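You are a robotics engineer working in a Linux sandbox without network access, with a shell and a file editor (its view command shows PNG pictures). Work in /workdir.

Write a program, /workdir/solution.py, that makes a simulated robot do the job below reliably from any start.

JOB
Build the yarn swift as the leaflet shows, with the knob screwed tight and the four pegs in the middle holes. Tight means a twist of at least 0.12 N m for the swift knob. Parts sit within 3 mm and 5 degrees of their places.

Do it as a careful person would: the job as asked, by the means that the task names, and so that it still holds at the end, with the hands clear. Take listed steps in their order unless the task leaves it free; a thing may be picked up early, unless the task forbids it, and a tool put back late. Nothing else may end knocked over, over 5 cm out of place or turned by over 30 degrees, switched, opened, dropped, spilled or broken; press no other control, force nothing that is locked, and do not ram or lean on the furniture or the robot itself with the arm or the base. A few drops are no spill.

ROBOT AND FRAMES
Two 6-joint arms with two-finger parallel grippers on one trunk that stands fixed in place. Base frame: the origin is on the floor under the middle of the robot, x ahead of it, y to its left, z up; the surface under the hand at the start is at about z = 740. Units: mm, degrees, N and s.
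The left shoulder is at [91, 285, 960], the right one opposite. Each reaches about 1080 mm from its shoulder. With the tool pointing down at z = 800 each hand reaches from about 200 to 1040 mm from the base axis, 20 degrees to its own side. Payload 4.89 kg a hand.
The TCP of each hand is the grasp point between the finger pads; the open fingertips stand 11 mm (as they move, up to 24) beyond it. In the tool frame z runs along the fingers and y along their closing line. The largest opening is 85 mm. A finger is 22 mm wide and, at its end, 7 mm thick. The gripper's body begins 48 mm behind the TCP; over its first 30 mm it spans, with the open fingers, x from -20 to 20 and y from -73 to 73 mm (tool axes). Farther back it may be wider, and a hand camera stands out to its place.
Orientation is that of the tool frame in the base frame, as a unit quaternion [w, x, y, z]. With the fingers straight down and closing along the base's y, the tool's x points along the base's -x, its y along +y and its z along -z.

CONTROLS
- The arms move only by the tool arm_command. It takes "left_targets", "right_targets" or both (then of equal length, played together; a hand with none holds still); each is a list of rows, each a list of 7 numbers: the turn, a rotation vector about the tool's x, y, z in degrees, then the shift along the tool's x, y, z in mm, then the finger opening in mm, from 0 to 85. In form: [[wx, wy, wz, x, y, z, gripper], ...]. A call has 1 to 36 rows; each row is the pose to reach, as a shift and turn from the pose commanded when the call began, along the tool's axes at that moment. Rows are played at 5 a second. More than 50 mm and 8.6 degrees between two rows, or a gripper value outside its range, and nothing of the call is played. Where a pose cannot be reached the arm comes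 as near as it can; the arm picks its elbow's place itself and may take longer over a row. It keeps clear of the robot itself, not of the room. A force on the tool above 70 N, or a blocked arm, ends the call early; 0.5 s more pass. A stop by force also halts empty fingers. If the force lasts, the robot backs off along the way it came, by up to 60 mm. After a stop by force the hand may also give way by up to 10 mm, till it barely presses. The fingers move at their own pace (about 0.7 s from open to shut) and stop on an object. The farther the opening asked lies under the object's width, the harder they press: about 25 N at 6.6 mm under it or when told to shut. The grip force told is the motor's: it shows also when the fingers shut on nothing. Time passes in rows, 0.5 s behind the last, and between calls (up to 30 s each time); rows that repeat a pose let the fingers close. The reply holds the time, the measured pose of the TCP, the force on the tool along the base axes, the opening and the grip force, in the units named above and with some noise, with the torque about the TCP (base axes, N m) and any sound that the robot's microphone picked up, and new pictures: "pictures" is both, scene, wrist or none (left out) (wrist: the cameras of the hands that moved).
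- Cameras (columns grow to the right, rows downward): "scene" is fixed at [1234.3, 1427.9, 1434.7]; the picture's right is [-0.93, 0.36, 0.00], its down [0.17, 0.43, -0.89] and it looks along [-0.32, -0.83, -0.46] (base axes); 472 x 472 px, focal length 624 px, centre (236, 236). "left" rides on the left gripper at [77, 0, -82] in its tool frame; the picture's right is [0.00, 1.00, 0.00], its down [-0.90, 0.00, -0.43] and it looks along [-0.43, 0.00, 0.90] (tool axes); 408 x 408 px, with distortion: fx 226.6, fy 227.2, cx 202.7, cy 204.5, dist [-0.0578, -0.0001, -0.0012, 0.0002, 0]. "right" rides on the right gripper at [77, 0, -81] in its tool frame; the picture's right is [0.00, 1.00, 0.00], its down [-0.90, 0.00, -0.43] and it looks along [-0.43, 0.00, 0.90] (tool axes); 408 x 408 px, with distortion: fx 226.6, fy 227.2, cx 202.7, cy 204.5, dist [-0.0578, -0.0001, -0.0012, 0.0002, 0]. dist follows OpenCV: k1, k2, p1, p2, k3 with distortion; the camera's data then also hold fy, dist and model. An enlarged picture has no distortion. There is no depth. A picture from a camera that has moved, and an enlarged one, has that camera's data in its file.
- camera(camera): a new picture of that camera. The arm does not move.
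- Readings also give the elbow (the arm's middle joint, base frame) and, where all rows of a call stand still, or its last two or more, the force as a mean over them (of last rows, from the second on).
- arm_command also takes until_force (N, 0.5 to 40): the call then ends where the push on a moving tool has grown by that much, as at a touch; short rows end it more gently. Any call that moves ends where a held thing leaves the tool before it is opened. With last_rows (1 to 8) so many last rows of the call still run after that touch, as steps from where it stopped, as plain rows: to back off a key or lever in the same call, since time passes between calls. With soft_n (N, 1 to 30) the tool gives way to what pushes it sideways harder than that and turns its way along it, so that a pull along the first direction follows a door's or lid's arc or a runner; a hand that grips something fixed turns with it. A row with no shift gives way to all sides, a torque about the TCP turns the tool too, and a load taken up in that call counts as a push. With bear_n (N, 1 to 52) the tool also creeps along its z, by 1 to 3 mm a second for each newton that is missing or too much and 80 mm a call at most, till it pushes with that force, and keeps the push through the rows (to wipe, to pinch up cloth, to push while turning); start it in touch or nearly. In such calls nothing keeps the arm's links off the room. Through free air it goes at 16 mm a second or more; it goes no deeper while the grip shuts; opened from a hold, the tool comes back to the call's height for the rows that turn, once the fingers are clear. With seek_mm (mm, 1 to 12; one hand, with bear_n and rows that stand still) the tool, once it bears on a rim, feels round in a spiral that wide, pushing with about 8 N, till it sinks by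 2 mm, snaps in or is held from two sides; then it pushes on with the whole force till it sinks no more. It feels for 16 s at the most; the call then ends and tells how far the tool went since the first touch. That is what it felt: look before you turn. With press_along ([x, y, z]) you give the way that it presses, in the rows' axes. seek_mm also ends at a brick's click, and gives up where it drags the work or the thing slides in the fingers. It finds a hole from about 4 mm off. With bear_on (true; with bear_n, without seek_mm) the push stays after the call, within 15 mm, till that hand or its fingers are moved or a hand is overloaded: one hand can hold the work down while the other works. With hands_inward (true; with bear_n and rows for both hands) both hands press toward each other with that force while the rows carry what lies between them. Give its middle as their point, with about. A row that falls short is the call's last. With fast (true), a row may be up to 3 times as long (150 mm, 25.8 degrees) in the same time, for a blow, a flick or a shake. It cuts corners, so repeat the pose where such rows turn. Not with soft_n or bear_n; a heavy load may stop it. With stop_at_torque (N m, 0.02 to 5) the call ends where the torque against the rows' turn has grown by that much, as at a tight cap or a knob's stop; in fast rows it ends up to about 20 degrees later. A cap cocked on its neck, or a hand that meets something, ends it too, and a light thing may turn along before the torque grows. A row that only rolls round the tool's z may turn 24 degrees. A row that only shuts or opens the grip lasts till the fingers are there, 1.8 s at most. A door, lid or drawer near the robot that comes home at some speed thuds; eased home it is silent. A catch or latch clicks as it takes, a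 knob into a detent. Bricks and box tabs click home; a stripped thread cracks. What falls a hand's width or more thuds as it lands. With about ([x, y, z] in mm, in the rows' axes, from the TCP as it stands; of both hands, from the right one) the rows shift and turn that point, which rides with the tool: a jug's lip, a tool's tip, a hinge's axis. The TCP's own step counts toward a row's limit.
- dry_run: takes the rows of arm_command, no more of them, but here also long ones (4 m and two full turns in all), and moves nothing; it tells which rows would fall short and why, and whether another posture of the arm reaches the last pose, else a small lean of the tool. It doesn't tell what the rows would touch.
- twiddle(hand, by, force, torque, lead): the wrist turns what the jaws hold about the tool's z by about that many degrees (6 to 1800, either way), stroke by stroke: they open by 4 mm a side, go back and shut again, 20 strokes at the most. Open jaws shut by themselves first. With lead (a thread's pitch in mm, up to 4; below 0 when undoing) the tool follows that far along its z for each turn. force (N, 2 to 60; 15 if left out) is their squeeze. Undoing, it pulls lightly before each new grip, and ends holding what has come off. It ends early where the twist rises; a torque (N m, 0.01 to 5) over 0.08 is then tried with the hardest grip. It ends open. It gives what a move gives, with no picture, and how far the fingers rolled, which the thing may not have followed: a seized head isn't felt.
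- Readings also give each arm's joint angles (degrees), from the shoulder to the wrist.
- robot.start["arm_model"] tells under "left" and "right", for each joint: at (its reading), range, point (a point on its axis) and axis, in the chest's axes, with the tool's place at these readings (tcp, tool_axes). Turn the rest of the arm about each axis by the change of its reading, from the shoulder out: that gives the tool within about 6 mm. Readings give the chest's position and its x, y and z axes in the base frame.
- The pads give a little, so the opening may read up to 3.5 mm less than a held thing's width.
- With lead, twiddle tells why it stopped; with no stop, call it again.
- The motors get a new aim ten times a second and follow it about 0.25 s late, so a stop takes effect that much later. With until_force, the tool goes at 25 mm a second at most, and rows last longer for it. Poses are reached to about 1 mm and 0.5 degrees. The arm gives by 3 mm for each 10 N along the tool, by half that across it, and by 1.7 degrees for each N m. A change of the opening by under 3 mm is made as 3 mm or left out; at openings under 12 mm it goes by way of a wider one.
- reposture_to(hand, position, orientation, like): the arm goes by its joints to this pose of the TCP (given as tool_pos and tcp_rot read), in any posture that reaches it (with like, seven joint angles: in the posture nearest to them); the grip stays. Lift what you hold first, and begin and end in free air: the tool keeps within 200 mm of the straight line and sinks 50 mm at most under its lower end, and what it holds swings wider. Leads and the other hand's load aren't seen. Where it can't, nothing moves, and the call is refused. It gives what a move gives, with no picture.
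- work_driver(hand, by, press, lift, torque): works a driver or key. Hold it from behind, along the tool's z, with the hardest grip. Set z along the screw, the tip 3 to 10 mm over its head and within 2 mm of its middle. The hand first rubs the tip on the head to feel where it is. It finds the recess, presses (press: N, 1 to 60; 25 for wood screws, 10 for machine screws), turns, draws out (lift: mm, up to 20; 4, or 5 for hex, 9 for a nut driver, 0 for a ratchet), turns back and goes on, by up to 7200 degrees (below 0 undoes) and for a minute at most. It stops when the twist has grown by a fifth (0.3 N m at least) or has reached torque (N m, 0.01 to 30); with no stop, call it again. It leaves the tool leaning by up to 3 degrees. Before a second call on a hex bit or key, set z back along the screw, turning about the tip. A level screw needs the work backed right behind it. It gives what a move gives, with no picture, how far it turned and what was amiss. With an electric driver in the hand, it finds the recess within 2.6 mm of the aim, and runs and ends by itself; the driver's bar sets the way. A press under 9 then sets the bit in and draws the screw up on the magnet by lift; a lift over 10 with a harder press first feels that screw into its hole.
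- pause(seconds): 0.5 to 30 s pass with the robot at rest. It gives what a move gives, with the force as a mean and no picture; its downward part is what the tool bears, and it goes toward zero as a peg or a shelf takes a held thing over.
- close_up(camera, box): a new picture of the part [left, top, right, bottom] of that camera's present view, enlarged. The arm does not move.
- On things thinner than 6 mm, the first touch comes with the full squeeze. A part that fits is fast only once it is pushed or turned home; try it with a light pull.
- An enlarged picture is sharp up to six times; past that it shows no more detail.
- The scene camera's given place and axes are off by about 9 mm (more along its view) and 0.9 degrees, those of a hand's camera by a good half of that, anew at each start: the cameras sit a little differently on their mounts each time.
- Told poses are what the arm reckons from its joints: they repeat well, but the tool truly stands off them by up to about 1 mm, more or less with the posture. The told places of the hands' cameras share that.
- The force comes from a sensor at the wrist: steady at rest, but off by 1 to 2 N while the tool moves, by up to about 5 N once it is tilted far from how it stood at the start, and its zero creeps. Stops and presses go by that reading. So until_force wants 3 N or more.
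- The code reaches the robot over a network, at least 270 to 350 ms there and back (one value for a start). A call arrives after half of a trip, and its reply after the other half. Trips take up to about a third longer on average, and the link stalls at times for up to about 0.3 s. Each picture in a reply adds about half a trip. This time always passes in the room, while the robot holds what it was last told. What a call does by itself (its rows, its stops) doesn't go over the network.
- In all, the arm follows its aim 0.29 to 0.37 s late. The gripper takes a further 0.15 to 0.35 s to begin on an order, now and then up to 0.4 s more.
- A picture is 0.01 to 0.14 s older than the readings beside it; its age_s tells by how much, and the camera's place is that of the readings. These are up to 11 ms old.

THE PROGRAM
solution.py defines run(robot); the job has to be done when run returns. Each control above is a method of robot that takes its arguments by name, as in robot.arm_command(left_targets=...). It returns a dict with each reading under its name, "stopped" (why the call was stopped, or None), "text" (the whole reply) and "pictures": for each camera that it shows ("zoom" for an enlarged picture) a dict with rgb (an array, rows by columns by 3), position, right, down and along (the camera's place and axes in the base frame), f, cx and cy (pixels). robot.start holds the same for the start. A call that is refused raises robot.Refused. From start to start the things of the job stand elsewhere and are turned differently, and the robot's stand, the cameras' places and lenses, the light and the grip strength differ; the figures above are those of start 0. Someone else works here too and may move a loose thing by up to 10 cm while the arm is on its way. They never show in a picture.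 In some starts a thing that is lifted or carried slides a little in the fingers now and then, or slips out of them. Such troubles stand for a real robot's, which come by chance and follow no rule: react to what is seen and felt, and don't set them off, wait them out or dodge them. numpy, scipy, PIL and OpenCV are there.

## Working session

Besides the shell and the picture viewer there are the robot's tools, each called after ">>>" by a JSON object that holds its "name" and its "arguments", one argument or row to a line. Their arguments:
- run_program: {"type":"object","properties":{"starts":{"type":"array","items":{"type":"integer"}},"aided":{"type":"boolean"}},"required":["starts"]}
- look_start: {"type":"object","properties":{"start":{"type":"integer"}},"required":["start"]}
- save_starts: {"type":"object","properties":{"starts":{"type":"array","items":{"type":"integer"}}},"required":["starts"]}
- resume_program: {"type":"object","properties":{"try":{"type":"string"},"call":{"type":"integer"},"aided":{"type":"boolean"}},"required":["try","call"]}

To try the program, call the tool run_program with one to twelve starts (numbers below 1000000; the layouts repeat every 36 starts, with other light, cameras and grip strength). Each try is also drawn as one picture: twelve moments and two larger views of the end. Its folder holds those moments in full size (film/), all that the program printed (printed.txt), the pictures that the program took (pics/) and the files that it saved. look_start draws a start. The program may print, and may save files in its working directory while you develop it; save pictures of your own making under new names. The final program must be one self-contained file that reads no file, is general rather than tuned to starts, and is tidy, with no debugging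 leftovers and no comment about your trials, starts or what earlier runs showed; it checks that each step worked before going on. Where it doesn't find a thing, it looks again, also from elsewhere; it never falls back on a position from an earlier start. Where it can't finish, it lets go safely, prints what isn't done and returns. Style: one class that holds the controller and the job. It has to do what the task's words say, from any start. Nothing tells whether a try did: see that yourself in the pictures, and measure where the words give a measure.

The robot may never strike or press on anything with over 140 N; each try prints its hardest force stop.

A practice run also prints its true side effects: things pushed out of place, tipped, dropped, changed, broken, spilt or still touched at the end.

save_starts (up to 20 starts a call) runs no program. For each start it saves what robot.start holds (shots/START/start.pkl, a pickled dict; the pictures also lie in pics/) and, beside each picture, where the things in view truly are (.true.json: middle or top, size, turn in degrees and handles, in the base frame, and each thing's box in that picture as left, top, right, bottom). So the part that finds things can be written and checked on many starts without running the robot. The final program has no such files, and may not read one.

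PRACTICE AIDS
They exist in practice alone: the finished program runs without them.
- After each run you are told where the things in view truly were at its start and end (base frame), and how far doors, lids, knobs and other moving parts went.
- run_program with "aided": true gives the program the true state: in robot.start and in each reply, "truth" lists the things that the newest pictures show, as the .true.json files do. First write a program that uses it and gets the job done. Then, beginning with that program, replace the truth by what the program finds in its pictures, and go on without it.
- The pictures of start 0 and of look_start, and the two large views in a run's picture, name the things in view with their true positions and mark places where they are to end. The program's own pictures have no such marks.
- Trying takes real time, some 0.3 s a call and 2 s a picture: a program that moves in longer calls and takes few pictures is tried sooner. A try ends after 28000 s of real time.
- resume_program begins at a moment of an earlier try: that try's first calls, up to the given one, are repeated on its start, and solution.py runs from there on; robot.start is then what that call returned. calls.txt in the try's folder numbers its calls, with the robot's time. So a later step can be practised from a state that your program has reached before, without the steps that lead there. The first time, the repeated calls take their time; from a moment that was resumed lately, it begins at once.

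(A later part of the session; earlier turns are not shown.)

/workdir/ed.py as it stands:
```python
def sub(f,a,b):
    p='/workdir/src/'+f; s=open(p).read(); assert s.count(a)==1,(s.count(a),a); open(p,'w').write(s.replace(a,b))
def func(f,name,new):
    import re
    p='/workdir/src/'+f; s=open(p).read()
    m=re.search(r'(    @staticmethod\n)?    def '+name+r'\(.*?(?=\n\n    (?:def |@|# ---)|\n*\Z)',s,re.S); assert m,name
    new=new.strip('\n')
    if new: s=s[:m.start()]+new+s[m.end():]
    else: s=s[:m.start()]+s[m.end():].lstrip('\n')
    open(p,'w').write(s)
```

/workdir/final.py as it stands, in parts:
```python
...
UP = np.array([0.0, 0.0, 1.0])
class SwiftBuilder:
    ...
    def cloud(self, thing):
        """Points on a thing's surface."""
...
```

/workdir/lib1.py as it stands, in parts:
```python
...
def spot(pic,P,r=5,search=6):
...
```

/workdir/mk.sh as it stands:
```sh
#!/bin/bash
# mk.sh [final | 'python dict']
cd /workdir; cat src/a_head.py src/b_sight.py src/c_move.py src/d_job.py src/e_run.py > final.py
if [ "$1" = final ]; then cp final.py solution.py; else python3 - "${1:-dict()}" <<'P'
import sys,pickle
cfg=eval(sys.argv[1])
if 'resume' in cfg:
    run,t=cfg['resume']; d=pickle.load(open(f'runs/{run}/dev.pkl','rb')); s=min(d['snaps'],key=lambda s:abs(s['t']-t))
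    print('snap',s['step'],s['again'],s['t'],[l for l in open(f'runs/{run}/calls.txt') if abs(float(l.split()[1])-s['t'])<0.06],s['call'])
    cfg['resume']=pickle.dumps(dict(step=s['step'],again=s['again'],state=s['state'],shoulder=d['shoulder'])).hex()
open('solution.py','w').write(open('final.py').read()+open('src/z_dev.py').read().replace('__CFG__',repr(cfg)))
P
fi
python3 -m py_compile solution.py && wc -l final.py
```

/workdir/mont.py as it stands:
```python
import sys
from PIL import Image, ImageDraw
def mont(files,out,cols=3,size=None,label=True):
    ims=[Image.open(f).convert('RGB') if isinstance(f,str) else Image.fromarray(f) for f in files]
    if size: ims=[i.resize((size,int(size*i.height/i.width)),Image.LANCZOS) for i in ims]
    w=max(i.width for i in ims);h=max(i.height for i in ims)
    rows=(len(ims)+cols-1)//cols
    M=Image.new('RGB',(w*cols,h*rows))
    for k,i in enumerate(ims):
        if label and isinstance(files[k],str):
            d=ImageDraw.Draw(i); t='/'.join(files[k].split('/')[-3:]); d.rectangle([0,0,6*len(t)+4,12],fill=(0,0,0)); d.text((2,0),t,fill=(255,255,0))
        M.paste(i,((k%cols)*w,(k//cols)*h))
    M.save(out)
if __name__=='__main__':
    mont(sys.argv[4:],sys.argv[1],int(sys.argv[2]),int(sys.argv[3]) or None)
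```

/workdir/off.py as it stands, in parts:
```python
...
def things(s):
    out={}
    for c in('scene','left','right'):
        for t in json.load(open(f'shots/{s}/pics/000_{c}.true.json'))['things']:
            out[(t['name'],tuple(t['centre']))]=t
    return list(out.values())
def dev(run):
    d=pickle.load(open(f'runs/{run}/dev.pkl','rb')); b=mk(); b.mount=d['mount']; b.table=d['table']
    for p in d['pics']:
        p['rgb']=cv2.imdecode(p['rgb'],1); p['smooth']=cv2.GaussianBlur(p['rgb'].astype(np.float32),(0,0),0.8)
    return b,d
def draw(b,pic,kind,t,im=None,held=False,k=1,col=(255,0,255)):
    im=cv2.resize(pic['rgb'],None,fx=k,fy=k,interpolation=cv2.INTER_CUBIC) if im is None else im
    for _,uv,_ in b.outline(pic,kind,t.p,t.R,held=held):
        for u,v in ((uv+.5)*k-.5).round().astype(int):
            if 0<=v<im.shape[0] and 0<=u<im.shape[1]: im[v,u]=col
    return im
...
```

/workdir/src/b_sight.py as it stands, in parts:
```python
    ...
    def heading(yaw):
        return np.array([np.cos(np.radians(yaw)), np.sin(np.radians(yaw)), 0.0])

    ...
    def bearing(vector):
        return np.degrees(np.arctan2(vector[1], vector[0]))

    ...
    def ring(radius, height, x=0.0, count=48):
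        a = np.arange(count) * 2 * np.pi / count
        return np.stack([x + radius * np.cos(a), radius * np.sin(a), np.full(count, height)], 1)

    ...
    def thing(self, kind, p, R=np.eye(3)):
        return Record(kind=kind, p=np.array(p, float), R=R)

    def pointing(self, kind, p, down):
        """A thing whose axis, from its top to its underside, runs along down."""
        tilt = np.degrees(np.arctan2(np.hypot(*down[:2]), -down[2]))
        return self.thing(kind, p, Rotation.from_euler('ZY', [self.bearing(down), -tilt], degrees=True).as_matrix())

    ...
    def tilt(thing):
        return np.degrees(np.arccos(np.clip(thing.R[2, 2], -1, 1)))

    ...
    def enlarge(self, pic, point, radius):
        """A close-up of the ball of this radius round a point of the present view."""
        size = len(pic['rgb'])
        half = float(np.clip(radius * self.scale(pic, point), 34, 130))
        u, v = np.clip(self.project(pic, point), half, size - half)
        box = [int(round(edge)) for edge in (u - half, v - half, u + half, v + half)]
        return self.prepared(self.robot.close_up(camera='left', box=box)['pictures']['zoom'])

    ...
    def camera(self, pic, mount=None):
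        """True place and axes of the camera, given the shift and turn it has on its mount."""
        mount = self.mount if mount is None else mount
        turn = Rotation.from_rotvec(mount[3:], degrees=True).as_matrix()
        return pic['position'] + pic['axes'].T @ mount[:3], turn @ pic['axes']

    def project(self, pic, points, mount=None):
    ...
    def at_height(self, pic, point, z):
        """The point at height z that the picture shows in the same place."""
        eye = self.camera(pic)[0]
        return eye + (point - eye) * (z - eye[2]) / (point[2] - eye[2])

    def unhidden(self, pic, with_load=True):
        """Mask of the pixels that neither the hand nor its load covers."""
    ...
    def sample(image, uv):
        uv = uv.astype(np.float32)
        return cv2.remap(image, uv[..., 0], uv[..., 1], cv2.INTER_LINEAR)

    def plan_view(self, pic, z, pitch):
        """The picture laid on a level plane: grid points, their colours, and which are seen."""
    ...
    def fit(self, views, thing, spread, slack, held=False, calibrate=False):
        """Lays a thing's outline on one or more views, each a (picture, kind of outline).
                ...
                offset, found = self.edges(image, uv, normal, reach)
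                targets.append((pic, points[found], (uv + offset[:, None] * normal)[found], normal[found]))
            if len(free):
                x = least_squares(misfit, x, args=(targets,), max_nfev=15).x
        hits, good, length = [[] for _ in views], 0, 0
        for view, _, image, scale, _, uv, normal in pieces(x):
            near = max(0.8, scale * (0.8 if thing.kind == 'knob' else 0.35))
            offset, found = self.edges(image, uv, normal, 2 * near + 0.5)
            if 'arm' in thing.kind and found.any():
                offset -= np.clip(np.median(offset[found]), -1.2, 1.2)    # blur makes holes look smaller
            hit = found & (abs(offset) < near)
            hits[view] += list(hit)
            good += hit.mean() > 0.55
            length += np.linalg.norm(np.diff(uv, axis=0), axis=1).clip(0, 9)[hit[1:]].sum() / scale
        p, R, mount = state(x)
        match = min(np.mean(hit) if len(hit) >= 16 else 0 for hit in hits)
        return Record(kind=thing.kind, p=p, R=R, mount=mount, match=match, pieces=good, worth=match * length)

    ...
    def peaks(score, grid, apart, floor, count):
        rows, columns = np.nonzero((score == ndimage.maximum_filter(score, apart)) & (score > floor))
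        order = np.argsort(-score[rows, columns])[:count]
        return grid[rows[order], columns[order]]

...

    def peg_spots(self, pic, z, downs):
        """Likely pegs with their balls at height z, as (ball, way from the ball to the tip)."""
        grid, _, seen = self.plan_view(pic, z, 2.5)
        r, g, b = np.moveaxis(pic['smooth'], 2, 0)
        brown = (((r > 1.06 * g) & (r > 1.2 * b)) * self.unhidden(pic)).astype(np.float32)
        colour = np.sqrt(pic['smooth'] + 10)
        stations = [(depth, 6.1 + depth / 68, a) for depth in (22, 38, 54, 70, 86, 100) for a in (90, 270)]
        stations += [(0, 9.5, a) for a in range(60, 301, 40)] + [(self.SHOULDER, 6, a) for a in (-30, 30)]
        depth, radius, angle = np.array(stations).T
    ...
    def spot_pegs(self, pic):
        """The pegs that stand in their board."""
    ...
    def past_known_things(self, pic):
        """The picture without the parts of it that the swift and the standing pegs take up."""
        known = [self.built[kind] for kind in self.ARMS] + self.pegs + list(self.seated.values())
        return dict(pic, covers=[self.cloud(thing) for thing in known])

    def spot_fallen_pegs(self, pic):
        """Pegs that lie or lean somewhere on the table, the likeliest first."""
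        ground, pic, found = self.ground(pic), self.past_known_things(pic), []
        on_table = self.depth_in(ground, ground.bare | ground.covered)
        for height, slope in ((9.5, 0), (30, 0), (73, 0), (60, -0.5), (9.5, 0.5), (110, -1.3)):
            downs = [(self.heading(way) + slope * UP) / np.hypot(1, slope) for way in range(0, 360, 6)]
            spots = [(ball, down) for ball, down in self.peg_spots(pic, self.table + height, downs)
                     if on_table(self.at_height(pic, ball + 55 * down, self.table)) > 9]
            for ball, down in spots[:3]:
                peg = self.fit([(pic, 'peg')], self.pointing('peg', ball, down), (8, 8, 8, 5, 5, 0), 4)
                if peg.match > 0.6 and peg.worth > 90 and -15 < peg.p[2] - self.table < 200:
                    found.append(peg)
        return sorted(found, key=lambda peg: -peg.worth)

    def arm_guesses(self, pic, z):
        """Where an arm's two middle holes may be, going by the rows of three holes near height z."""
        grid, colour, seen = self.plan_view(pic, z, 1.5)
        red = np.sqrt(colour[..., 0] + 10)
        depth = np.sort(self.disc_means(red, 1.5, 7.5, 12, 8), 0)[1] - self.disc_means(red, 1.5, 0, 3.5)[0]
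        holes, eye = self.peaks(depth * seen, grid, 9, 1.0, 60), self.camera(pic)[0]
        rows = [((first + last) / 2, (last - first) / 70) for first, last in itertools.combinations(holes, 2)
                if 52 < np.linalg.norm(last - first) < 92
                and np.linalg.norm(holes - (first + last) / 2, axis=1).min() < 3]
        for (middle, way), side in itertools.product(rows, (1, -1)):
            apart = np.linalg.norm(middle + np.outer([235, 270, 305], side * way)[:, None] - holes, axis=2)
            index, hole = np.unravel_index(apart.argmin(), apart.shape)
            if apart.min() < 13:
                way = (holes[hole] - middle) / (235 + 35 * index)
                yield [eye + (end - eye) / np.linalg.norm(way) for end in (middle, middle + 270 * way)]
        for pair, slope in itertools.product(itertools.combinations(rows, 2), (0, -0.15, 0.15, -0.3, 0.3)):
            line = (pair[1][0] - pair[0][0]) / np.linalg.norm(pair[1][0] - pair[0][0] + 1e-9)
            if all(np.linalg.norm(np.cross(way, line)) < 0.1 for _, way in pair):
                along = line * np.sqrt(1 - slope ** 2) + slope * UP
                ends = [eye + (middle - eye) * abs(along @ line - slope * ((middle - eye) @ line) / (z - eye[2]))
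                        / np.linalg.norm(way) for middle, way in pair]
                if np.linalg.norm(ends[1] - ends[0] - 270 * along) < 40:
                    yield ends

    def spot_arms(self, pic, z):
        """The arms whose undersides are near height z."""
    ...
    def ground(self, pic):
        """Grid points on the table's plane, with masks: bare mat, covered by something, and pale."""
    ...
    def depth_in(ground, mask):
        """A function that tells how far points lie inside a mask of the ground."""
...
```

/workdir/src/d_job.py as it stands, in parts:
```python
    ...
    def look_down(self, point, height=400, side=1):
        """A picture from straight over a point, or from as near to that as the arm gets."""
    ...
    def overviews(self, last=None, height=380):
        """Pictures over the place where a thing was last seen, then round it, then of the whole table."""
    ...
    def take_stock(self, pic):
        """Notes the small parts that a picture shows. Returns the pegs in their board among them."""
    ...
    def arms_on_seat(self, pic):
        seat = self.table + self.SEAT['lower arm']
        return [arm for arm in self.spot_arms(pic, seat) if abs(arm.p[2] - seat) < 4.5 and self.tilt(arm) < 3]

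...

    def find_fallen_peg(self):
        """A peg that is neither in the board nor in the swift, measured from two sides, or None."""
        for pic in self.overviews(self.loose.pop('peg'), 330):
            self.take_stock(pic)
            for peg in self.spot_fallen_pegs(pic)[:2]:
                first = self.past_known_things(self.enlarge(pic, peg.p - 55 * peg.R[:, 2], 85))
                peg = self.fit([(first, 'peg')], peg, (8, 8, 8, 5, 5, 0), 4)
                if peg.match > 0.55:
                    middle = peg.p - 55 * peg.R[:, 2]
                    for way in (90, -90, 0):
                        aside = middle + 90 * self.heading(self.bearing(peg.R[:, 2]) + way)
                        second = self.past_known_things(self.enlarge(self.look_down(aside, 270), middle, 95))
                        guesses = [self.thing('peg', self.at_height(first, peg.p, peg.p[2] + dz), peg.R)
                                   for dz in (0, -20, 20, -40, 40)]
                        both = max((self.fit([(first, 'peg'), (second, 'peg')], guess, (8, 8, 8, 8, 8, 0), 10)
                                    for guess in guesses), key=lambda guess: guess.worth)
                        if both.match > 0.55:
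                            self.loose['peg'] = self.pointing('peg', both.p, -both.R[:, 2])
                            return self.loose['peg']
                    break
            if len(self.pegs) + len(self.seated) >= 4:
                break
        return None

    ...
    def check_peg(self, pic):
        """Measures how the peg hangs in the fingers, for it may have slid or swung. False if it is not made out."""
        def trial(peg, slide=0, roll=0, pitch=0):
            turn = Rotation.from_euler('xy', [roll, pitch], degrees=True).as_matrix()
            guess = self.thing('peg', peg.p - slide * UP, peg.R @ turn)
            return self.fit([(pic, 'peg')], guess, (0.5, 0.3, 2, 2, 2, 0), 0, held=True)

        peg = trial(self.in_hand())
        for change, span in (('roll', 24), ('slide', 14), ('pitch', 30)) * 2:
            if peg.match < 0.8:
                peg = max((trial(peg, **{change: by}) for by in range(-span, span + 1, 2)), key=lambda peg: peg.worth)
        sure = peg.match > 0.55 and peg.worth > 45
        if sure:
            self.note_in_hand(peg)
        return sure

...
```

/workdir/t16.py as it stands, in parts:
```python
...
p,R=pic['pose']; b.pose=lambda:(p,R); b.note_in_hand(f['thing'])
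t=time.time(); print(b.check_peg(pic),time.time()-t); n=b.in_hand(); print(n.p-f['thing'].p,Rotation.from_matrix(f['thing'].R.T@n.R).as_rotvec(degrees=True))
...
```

View /workdir/tmp/a.png

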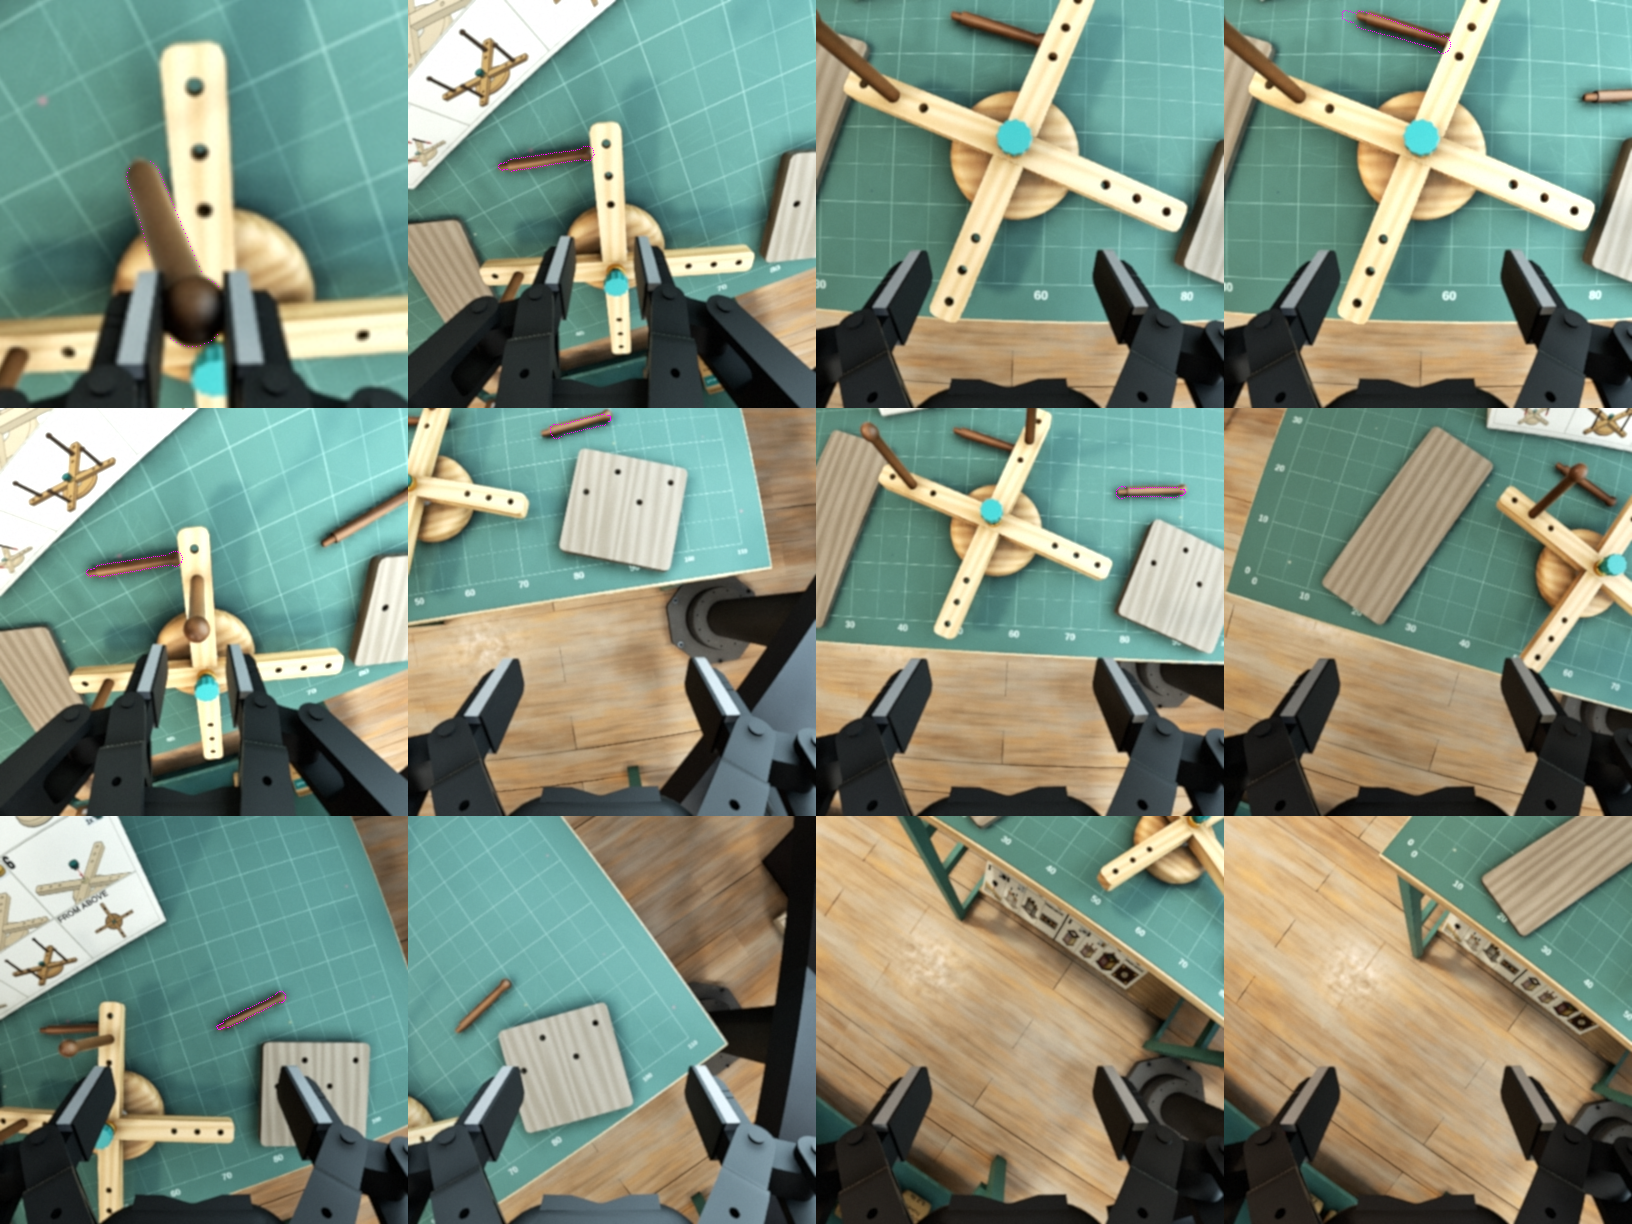

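```bash
cd /workdir && cp final.py tmp/final_old.py && cat > e5.py <<'E'
from ed import *
J='d_job.py'; S='b_sight.py'
func(S,'peg_spots','''
    def peg_spots(self, pic, z, downs, on_table=None):
        """Likely pegs with their balls at height z, as (ball, way from the ball to the tip)."""
        grid, _, seen = self.plan_view(pic, z + 55 * downs[0][2], 2.5)
        r, g, b = np.moveaxis(pic['smooth'], 2, 0)
        brown = (((r > 1.06 * g) & (r > 1.2 * b)) * self.unhidden(pic)).astype(np.float32)
        colour = np.sqrt(pic['smooth'] + 10)
        stations = [(depth, 6.1 + depth / 68, a) for depth in (22, 38, 54, 70, 86, 100) for a in (90, 270)]
        stations += [(0, 9.5, a) for a in range(60, 301, 40)] + [(self.SHOULDER, 6, a) for a in (-30, 30)]
        depth, radius, angle = np.array(stations).T
        maybe = seen & (self.sample(cv2.blur(brown, (5, 5)), self.project(pic, grid)) > 0.4)
        if on_table:
            maybe &= on_table(self.at_height(pic, grid, self.table)) > 9
        cells = np.flatnonzero(maybe)[:30000]
        score, way = np.zeros(seen.size), np.zeros(seen.size, int)
        for index, down in enumerate(downs if len(cells) else ()):
            balls = grid.reshape(-1, 1, 3)[cells] - 55 * down
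            likely = (self.sample(brown, self.project(pic, balls + np.outer([0, 28, 78, 98], down))) > 0.3).sum(1) > 2
            if not likely.any():
                continue
            balls = balls[likely]
            ray = balls - self.camera(pic)[0]
            side = np.cross(down, ray) + 1e-9
            onward = np.cross(ray, side)
            side, onward = (v / np.linalg.norm(v, axis=2, keepdims=True) for v in (side, onward))
            out = np.cos(np.radians(angle))[:, None] * onward + np.sin(np.radians(angle))[:, None] * side
            inner, outer = (self.project(pic, balls + depth[:, None] * down + (radius + k)[:, None] * out)
                            for k in (-2.5, 3))
            step = np.linalg.norm(self.sample(colour, inner) - self.sample(colour, outer), axis=2)
            value = np.zeros(seen.size)
            value[cells[likely]] = (self.sample(brown, inner) * step / (step + 2)).mean(1)
            way[value > score] = index
            score = np.maximum(score, value)
        spots = self.peaks(score.reshape(seen.shape), np.dstack([grid, way.reshape(seen.shape)]), 11, 0.3, 8)
        return [(spot[:3] - 55 * downs[int(spot[3])], downs[int(spot[3])]) for spot in spots]
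''')
sub(S,"return eye + (point - eye) * (z - eye[2]) / (point[2] - eye[2])","return eye + (point - eye) * (z - eye[2]) / (point[..., 2:] - eye[2])")
sub(S,"""            spots = [(ball, down) for ball, down in self.peg_spots(pic, self.table + height, downs)
                     if on_table(self.at_height(pic, ball + 55 * down, self.table)) > 9]
            for ball, down in spots[:3]:
                peg = self.fit([(pic, 'peg')], self.pointing('peg', ball, down), (8, 8, 8, 5, 5, 0), 4)
                if""","""            for ball, down in self.peg_spots(pic, self.table + height, downs, on_table)[:2]:
                peg = self.fit_fallen_peg([pic], self.pointing('peg', ball, down))
                if""")
sub(S,"""    def spot_fallen_pegs(self, pic):""",'''    def fit_fallen_peg(self, pics, peg, heights=(0,)):
        """The best fit near this peg, taken either way round and at these heights along the line of sight."""
        fits = []
        for height, way in itertools.product(heights, (1, -1)):
            middle = peg.p - 55 * peg.R[:, 2]
            middle = self.at_height(pics[0], middle, middle[2] + height)
            guess = self.pointing('peg', middle + 55 * way * peg.R[:, 2], -way * peg.R[:, 2])
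            fits.append(self.fit([(pic, 'peg') for pic in pics], guess, (8, 8, 8, 6, 6, 0), 8))
        best = max(fits, key=lambda fit: fit.worth)
        best.R = self.pointing('peg', best.p, -best.R[:, 2]).R
        return best

    def spot_fallen_pegs(self, pic):''')
func(J,'find_fallen_peg','''
    def find_fallen_peg(self):
        """A peg that is neither in the board nor in the swift, measured from two sides, or None."""
        for pic in self.overviews(self.loose.pop('peg'), 330):
            self.take_stock(pic)
            for peg in self.spot_fallen_pegs(pic)[:1]:
                first = self.past_known_things(self.enlarge(pic, peg.p - 55 * peg.R[:, 2], 85))
                peg = self.fit_fallen_peg([first], peg)
                middle, across = peg.p - 55 * peg.R[:, 2], self.bearing(peg.R[:, 2]) + 90
                asides = [middle + 90 * self.heading(across + turn) for turn in (0, 180)]
                asides.sort(key=lambda aside: -np.linalg.norm(aside - first['position']))
                for aside in asides if peg.match > 0.55 else ():
                    second = self.past_known_things(self.enlarge(self.look_down(aside, 290), middle, 95))
                    both = self.fit_fallen_peg([first, second], peg, (0, -20, 20, -40, 40))
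                    if both.match > 0.55 and both.worth > 180:
                        self.loose['peg'] = both
                        return both
            if len(self.pegs) + len(self.seated) >= 4:
                break
        return None
''')
sub(J,"peg.worth > 45","peg.worth > 30")
E
python3 e5.py; ./mk.sh; sed -i "s/^mont/#mont/" t16.py; python3 t16.py | tail -13; cat > t17.py <<'E'
from off import *
import time
ns={}; exec(open('tmp/final_old.py').read(),ns)
ns2={}; exec(''.join(open('src_v1/'+f).read() for f in('a_head.py','b_sight.py','c_move.py','d_job.py')),ns2)
for run in ['022_start10','022_start14','022_start6','022_start8','022_start17','022_start12']:
    b,d=dev(run); o=ns2['SwiftBuilder'](b.robot); o.mount=b.mount; o.table=b.table
    out=[];out2=[]; t=time.time()
    for p in d['pics']:
        if p['who']=='look_down':
            x,y=len(o.spot_pegs(p)),len(b.spot_pegs(p))
            if x or y: out.append('%d%d'%(x,y))
            x,y=len(o.spot_arms(p,749)),b.spot_arms(p,749)
            if x or y: out2.append('%d%d%s'%(x,len(y),''.join('t' for a in y if b.tilt(a)>1)))
    print(run,'pegs',*out,'arms',*out2,round(time.time()-t))
E
python3 t17.py
```

```text
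1682 final.py
[(array([808., 309., 784.]), np.float64(1.0)), (array([809., 309., 784.]), np.float64(0.78))]
95 1.8 [([896.0, 184.0, 747.0], 88, 0.84, 199), ([1000.0, 450.0, 756.0], 92, 0.74, 113), ([1016.0, 418.0, 756.0], 113, 0.76, 105)]
97 1.9 [([867.0, 191.0, 767.0], 92, 0.81, 133), ([835.0, 208.0, 813.0], 92, 0.69, 107), ([855.0, 224.0, 820.0], 93, 0.62, 94)]
102 1.9 [([869.0, 193.0, 769.0], 92, 0.77, 133), ([892.0, 183.0, 750.0], 91, 0.65, 101), ([844.0, 216.0, 817.0], 92, 0.69, 99)]
[(array([809., 309., 785.]), np.float64(1.0)), (array([809., 308., 784.]), np.float64(0.75))]
109 1.8 [([894.0, 183.0, 748.0], 90, 0.87, 171), ([992.0, 227.0, 757.0], 86, 0.66, 110), ([1016.0, 420.0, 755.0], 113, 0.71, 93)]
111 9.8 []
112 1.9 [([692.0, 103.0, 793.0], 64, 0.77, 95)]
113 7.7 []
114 1.7 [([649.0, 4.0, 748.0], 88, 0.74, 176), ([655.0, 10.0, 770.0], 86, 0.65, 133), ([893.0, 181.0, 795.0], 62, 0.97, 105)]
115 7.5 []
116 9.2 []
117 5.6 [([1060.0, 607.0, 743.0], 94, 0.68, 136), ([885.0, 685.0, 814.0], 90, 0.68, 125)]
022_start10 pegs 44 11 44 44 33 44 33 22 11 11 11 10 11 11 11 11 11 11 11 11 11 11 01 21 arms 22 11 22 22 22 22 22 22 22 22 12 11 02 02 02 02 12 01 02 01 12 01 02 01 22 12 87
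022_start14 pegs 12 11 33 44 43 44 33 22 11 22 arms 22 22 22 01 22 02 02 11 20
022_start6 pegs 11 12 33 34 44 44 33 22 10 11 11 arms 11 22 22 22 22 22 22 01 22 02 02 01 23
022_start8 pegs 44 23 44 23 12 44 34 34 44 44 33 22 11 arms 22 22 11 22 22 22 11 11 22 22 12 22 02 02 01 01 01 11 31
022_start17 pegs 44 33 11 44 33 44 33 44 33 22 11 12 arms 22 22 22 01 32 01 01 22 12t 22 22 12 11 13 02 02 11 31
022_start12 pegs 55 12 23 55 12 12 44 55 12 11 44 55 23 12 44 55 12 12 44 arms 11 22 22 22 11 12 11 01 12 11 12 11 01 12 11 12 11 12 12 11 12 11 12 12 11 12 53
```

```bash
cd /workdir && cat > t17.py <<'E'
from off import *
ims=[]
for run,s in [('022_start10',10),('022_start14',14),('022_start6',6),('022_start8',8),('022_start17',17),('022_start12',12)]:
    b,d=dev(run); true=[np.array(t['centre']) for t in things(s) if t['name']=='swift peg']; n=0; good=[]
    for p in [p for p in d['pics'] if p['who']=='look_down'][:22]:
        for q in b.spot_pegs(p):
            if min(np.linalg.norm((q.p-t)[:2]) for t in true)>15:
                n+=1
                if n<=3:
                    print(run,p['id'],q.p.round(),round(q.match,2),round(q.worth))
                    u,v=b.project(p,q.p-50*UP).clip(70,338).astype(int); ims.append(cv2.resize(draw(b,p,'seated peg',q)[v-70:v+70,u-70:u+70],(280,280)))
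            else: good.append((round(q.worth),round(float(q.match),2)))
    print(sorted(good)[:6],np.median(good,0))
b,d=dev('022_start10')
for i in (111,115,112):
    p=d['pics'][i]; g=b.ground(p); on=b.depth_in(g,g.bare|g.covered)
    for ball,down in b.peg_spots(p,b.table+9.5,[b.heading(w) for w in range(0,360,6)],on)[:4]:
        q=b.fit_fallen_peg([p],b.pointing('peg',ball,down)); print(i,ball.round(),down.round(1),q.p.round(),round(q.match,2),round(q.worth))
mont(ims[:18],'tmp/a.png',6)
E
python3 t17.py
```

```text
[(76, 0.76), (84, 0.75), (84, 0.79), (87, 0.74), (90, 0.79), (93, 0.75)] [112.     0.81]
022_start14 87 [935. 166. 865.] 0.83 113
022_start14 87 [723. 383. 865.] 0.76 57
[(68, 0.89), (69, 0.97), (79, 0.77), (79, 0.93), (81, 0.85), (85, 0.87)] [106.     0.89]
022_start6 95 [1057.  204.  866.] 0.73 98
[(67, 0.92), (78, 0.76), (79, 1.0), (84, 1.0), (85, 0.78), (85, 0.86)] [101.5     0.955]
[(76, 0.89), (81, 0.76), (84, 0.78), (85, 0.78), (88, 0.84), (88, 0.84)] [119.5    0.93]
[(83, 0.76), (83, 0.78), (85, 0.91), (89, 0.88), (93, 1.0), (94, 0.89)] [130.5    0.94]
022_start12 0 [426. 266. 866.] 1.0 49
022_start12 32 [426. 266. 866.] 1.0 49
022_start12 43 [426. 266. 866.] 1.0 51
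[(79, 0.87), (81, 0.89), (82, 0.87), (83, 0.89), (85, 0.77), (92, 0.93)] [107.     0.93]
111 [829. 324. 749.] [-0.9 -0.4  0. ] [727. 277. 747.] 0.46 64
111 [744. 287. 749.] [0.9 0.4 0. ] [842. 329. 744.] 0.45 62
111 [649.   7. 749.] [0.6 0.8 0. ] [646.   5. 746.] 0.46 61
111 [749. 287. 749.] [0.6 0.8 0. ] [747. 288. 748.] 0.51 58
115 [183. -44. 749.] [-0. -1.  0.] [182. -46. 747.] 0.39 46
115 [650.   7. 749.] [0.6 0.8 0. ] [713.  94. 747.] 0.58 99
115 [ 180. -176.  749.] [0. 1. 0.] [184. -73. 752.] 0.35 41
115 [183. -46. 749.] [0.9 0.4 0. ] [183. -46. 747.] 0.22 11
112 [975. 361. 749.] [1. 0. 0.] [1079.  358.  754.] 0.45 57
112 [1115.  353.  749.] [-1.   0.1  0. ] [1107.  352.  741.] 0.49 63
112 [1037.  361.  749.] [-1.  0.  0.] [929. 363. 757.] 0.35 34
112 [1004.  373.  749.] [-1.  -0.2  0. ] [1004.  379.  745.] 0.3 23
```

View /workdir/tmp/a.png

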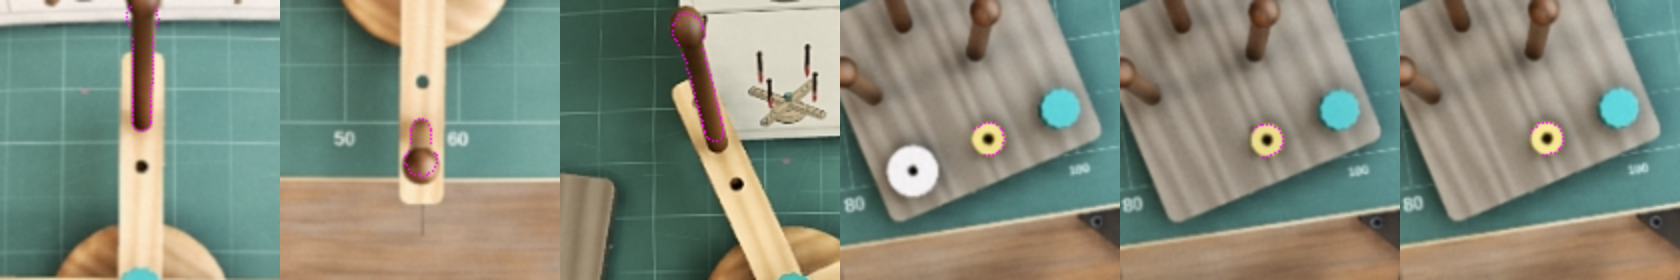

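```bash
cd /workdir && cat > t17.py <<'E'
from off import *
import glob
for run in sorted(glob.glob('runs/02[12]_*')):
    b,d=dev(run[5:]); C={'peg':[],'arm':[],'ball':[]}
    for f in d['fits']:
        if f['match']<0.8: continue
        p=d['pics'][f['views'][0][0]]; b.mount=f['mount']; t=f['res']
        if f['who']=='spot_pegs' and f['res'].p[0]<700 and f['match']<1:
            pts=t.p+np.array([[x,y,-z] for z in range(30,100,10) for x in(-3,0,3) for y in (-3,0,3)]); C['peg']+=list(b.sample(p['smooth'],b.project(p,pts)[None])[0])
            C['ball'].append(np.median(b.sample(p['smooth'],b.project(p,t.p+b.ring(6,0,count=12))[None])[0],0))
        if f['who']=='spot_arms':
            pts=t.p+np.array([[x,y,18] for x in(-80,-50,50,80) for y in (-8,0,8)])@t.R.T; C['arm']+=list(b.sample(p['smooth'],b.project(p,pts)[None])[0])
    print(run[5:],*[(k,np.percentile(np.array(v)[:,0]/(np.array(v)[:,1]+1),[3,20,50,90]).round(2).tolist()) for k,v in C.items() if v])
E
python3 t17.py
```

```text
021_start0 ('peg', [1.17, 1.26, 1.38, 1.59]) ('arm', [1.01, 1.01, 1.05, 1.12]) ('ball', [1.23, 1.29, 1.34, 1.44])
021_start1 ('peg', [1.19, 1.26, 1.37, 1.54]) ('arm', [1.08, 1.1, 1.12, 1.15]) ('ball', [1.24, 1.31, 1.36, 1.39])
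021_start2 ('peg', [1.18, 1.28, 1.37, 1.5]) ('arm', [1.01, 1.06, 1.09, 1.12]) ('ball', [1.23, 1.28, 1.34, 1.39])
021_start3 ('peg', [1.24, 1.33, 1.48, 1.76]) ('arm', [1.07, 1.1, 1.12, 1.15]) ('ball', [1.3, 1.4, 1.45, 1.59])
021_start4 ('peg', [1.14, 1.23, 1.35, 1.54]) ('arm', [0.99, 1.0, 1.02, 1.06]) ('ball', [1.18, 1.28, 1.33, 1.4])
021_start5 ('peg', [1.42, 1.55, 1.69, 1.86]) ('arm', [0.99, 1.0, 1.04, 1.12]) ('ball', [1.23, 1.25, 1.27, 1.3])
022_start10 ('peg', [1.17, 1.25, 1.37, 1.57]) ('arm', [1.0, 1.0, 1.04, 1.09]) ('ball', [1.22, 1.26, 1.36, 1.42])
022_start11 ('peg', [1.23, 1.32, 1.43, 1.58]) ('arm', [1.0, 1.01, 1.04, 1.1]) ('ball', [1.26, 1.34, 1.41, 1.52])
022_start12 ('peg', [1.28, 1.34, 1.46, 1.8]) ('arm', [1.11, 1.14, 1.16, 1.2]) ('ball', [1.43, 1.44, 1.51, 1.54])
022_start13 ('peg', [1.25, 1.36, 1.46, 1.65]) ('arm', [1.07, 1.1, 1.12, 1.15]) ('ball', [1.3, 1.37, 1.48, 1.54])
022_start14 ('peg', [1.28, 1.4, 1.53, 1.73]) ('arm', [1.06, 1.1, 1.13, 1.17]) ('ball', [1.31, 1.42, 1.48, 1.57])
022_start15 ('peg', [1.23, 1.35, 1.5, 1.65]) ('arm', [1.04, 1.08, 1.11, 1.16]) ('ball', [1.34, 1.38, 1.44, 1.51])
022_start16 ('peg', [1.29, 1.39, 1.47, 1.64]) ('arm', [1.0, 1.03, 1.05, 1.1]) ('ball', [1.31, 1.35, 1.41, 1.47])
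022_start17 ('peg', [1.18, 1.26, 1.36, 1.58]) ('arm', [1.05, 1.07, 1.09, 1.12]) ('ball', [1.27, 1.33, 1.39, 1.45])
022_start5 ('peg', [1.25, 1.3, 1.38, 1.6]) ('arm', [0.99, 1.0, 1.03, 1.13]) ('ball', [1.18, 1.2, 1.24, 1.3])
022_start6 ('peg', [1.25, 1.33, 1.45, 1.65]) ('arm', [1.05, 1.1, 1.13, 1.17]) ('ball', [1.31, 1.39, 1.45, 1.52])
022_start8 ('peg', [1.24, 1.35, 1.45, 1.64]) ('arm', [1.05, 1.11, 1.13, 1.16]) ('ball', [1.32, 1.36, 1.43, 1.52])
022_start9 ('peg', [1.23, 1.32, 1.43, 1.65]) ('arm', [1.1, 1.11, 1.13, 1.16]) ('ball', [1.36, 1.4, 1.45, 1.48])
```

```bash
cd /workdir && cat > e6.py <<'E'
from ed import *
J='d_job.py'; S='b_sight.py'
sub(S,"brown = (((r > 1.06 * g) & (r > 1.2 * b)) * self.unhidden(pic)).astype(np.float32)","brown = ((r / (g + 1) - 1.06) / 0.17).clip(0, 1) * (r > 1.2 * b) * self.unhidden(pic)")
sub(S,"""            if 'arm' in thing.kind and found.any():
                offset -= np.clip(np.median(offset[found]), -1.2, 1.2)    # blur makes holes look smaller""",
"""            if thing.kind in ('peg', 'arm', *self.ARMS) and found.any():
                offset -= np.clip(np.median(offset[found]), -1.2, 1.2)    # blur makes dark things look smaller""")
func(S,'past_known_things','''
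    def past(self, pic, things):
        """The picture without the parts of it that these things take up."""
        return dict(pic, covers=[self.cloud(thing) for thing in things])

    def past_known_things(self, pic):
        arms = [self.built[kind] for kind in self.ARMS if kind in self.built]
        return self.past(pic, [*arms, *self.pegs, *self.seated.values()])
''')
sub(J,"""        return [arm for arm in self.spot_arms(pic, seat) if abs(arm.p[2] - seat) < 4.5 and self.tilt(arm) < 3]""",
"""        arms = self.spot_arms(self.past(pic, self.seated.values()), seat)
        return [arm for arm in arms if abs(arm.p[2] - seat) < 4.5 and self.tilt(arm) < 3]""")
E
python3 e6.py; ./mk.sh; python3 t16.py | tail -14; cat > t17.py <<'E'
from off import *
for run,s in [('022_start10',10),('022_start5',5),('021_start4',4),('022_start12',12)]:
    b,d=dev(run); true=[np.array(t['centre']) for t in things(s) if t['name']=='swift peg']; bad=[]; good=[]; cnt=[]; odd=[]
    for p in [p for p in d['pics'] if p['who']=='look_down'][:22]:
        qs=b.spot_pegs(p); cnt.append(len(qs))
        for q in qs:
            (bad if min(np.linalg.norm((q.p-t)[:2]) for t in true)>15 else good).append((round(q.worth),round(float(q.match),2),q.p.round().tolist()))
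        a=b.spot_arms(p,749)
        if len(a)>2 or any(b.tilt(x)>1 for x in a): odd.append((p['id'],[(x.p.round().tolist(),round(b.tilt(x)),round(float(x.match),2),int(x.pieces)) for x in a]))
    print(run,cnt,bad[:5],sorted(g[1] for g in good)[:5],odd)
E
python3 t17.py
```

```text
1686 final.py
0.75 52.10390063855917
[(array([808., 309., 784.]), np.float64(1.0)), (array([809., 309., 784.]), np.float64(0.78))]
95 1.1 [([896.0, 184.0, 747.0], 88, 0.84, 199), ([966.0, 202.0, 821.0], 100, 0.68, 91)]
97 1.2 [([868.0, 192.0, 768.0], 92, 0.78, 133), ([876.0, 184.0, 753.0], 95, 0.73, 116), ([835.0, 208.0, 813.0], 92, 0.69, 107)]
102 1.2 [([870.0, 192.0, 767.0], 91, 0.75, 117), ([892.0, 183.0, 750.0], 91, 0.65, 101), ([844.0, 216.0, 817.0], 92, 0.68, 96)]
[(array([809., 309., 785.]), np.float64(1.0)), (array([809., 308., 784.]), np.float64(0.75))]
109 1.3 [([894.0, 183.0, 748.0], 90, 0.87, 171), ([980.0, 224.0, 741.0], 108, 0.69, 107), ([679.0, 12.0, 789.0], 95, 0.67, 107)]
111 4.2 [([480.0, 297.0, 819.0], 94, 0.74, 175), ([627.0, 16.0, 771.0], 90, 0.62, 119)]
112 1.8 [([693.0, 103.0, 793.0], 64, 0.79, 103), ([876.0, 190.0, 770.0], 90, 0.68, 98)]
113 1.7 [([895.0, 184.0, 748.0], 92, 0.71, 120)]
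114 1.6 [([718.0, 91.0, 747.0], 91, 0.75, 180), ([647.0, 3.0, 745.0], 115, 0.75, 169), ([888.0, 178.0, 765.0], 87, 0.89, 163)]
115 8.8 [([655.0, 4.0, 741.0], 87, 0.8, 195), ([705.0, 99.0, 770.0], 93, 0.61, 116)]
116 6.8 [([670.0, 589.0, 763.0], 85, 0.67, 138), ([641.0, 550.0, 745.0], 85, 0.65, 137), ([707.0, 643.0, 798.0], 65, 0.66, 128)]
117 0.2 []
022_start10 [4, 1, 0, 1, 4, 0, 0, 0, 0, 0, 0, 0, 0, 0, 0, 0, 0, 0, 0, 0, 0, 4] [] [0.88, 0.94, 0.96, 0.97, 0.97] []
022_start5 [4, 3, 0, 1, 3, 0, 0, 0, 0, 0, 0, 0, 0, 0, 2, 0, 3, 0, 4, 3, 2, 1] [] [0.72, 0.74, 0.77, 0.81, 0.81] []
021_start4 [4, 1, 0, 2, 4, 0, 0, 0, 0, 0, 0, 0, 4, 4, 0, 4, 3, 2, 1, 3] [(114, 0.83, [959.0, 157.0, 866.0]), (101, 0.81, [745.0, 122.0, 866.0]), (80, 0.73, [931.0, 370.0, 866.0])] [0.86, 0.88, 0.89, 0.89, 0.94] []
022_start12 [4, 2, 0, 1, 3, 0, 0, 0, 0, 4, 2, 0, 2, 4, 0, 0, 0, 0, 4, 2, 0, 1] [] [0.82, 0.85, 0.86, 0.87, 0.88] []<string>:497: RuntimeWarning: invalid value encountered in divide
```

```bash
cd /workdir && cat > e7.py <<'E'
from ed import *
J='d_job.py'; S='b_sight.py'
sub(S,"""        for pair, slope in itertools.product(itertools.combinations(rows, 2), (0, -0.15, 0.15, -0.3, 0.3)):
            line = (pair[1][0] - pair[0][0]) / np.linalg.norm(pair[1][0] - pair[0][0] + 1e-9)
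""","""        pairs = [pair for pair in itertools.combinations(rows, 2) if np.linalg.norm(pair[1][0] - pair[0][0]) > 150]
        for pair, slope in itertools.product(pairs, (0, -0.15, 0.15, -0.3, 0.3)):
            line = self.heading(self.bearing(pair[1][0] - pair[0][0]))
""")
sub(J,"for peg in self.spot_fallen_pegs(pic)[:1]:","for peg in self.spot_fallen_pegs(pic)[:3]:")
sub(J,"for aside in asides if peg.match > 0.55 else ():","for aside in asides if peg.match > 0.7 else ():")
sub(J,"if both.match > 0.55 and both.worth > 180:","if both.match > 0.65 and both.worth > 200:")
E
python3 e7.py; ./mk.sh
```

```text
1687 final.py
```

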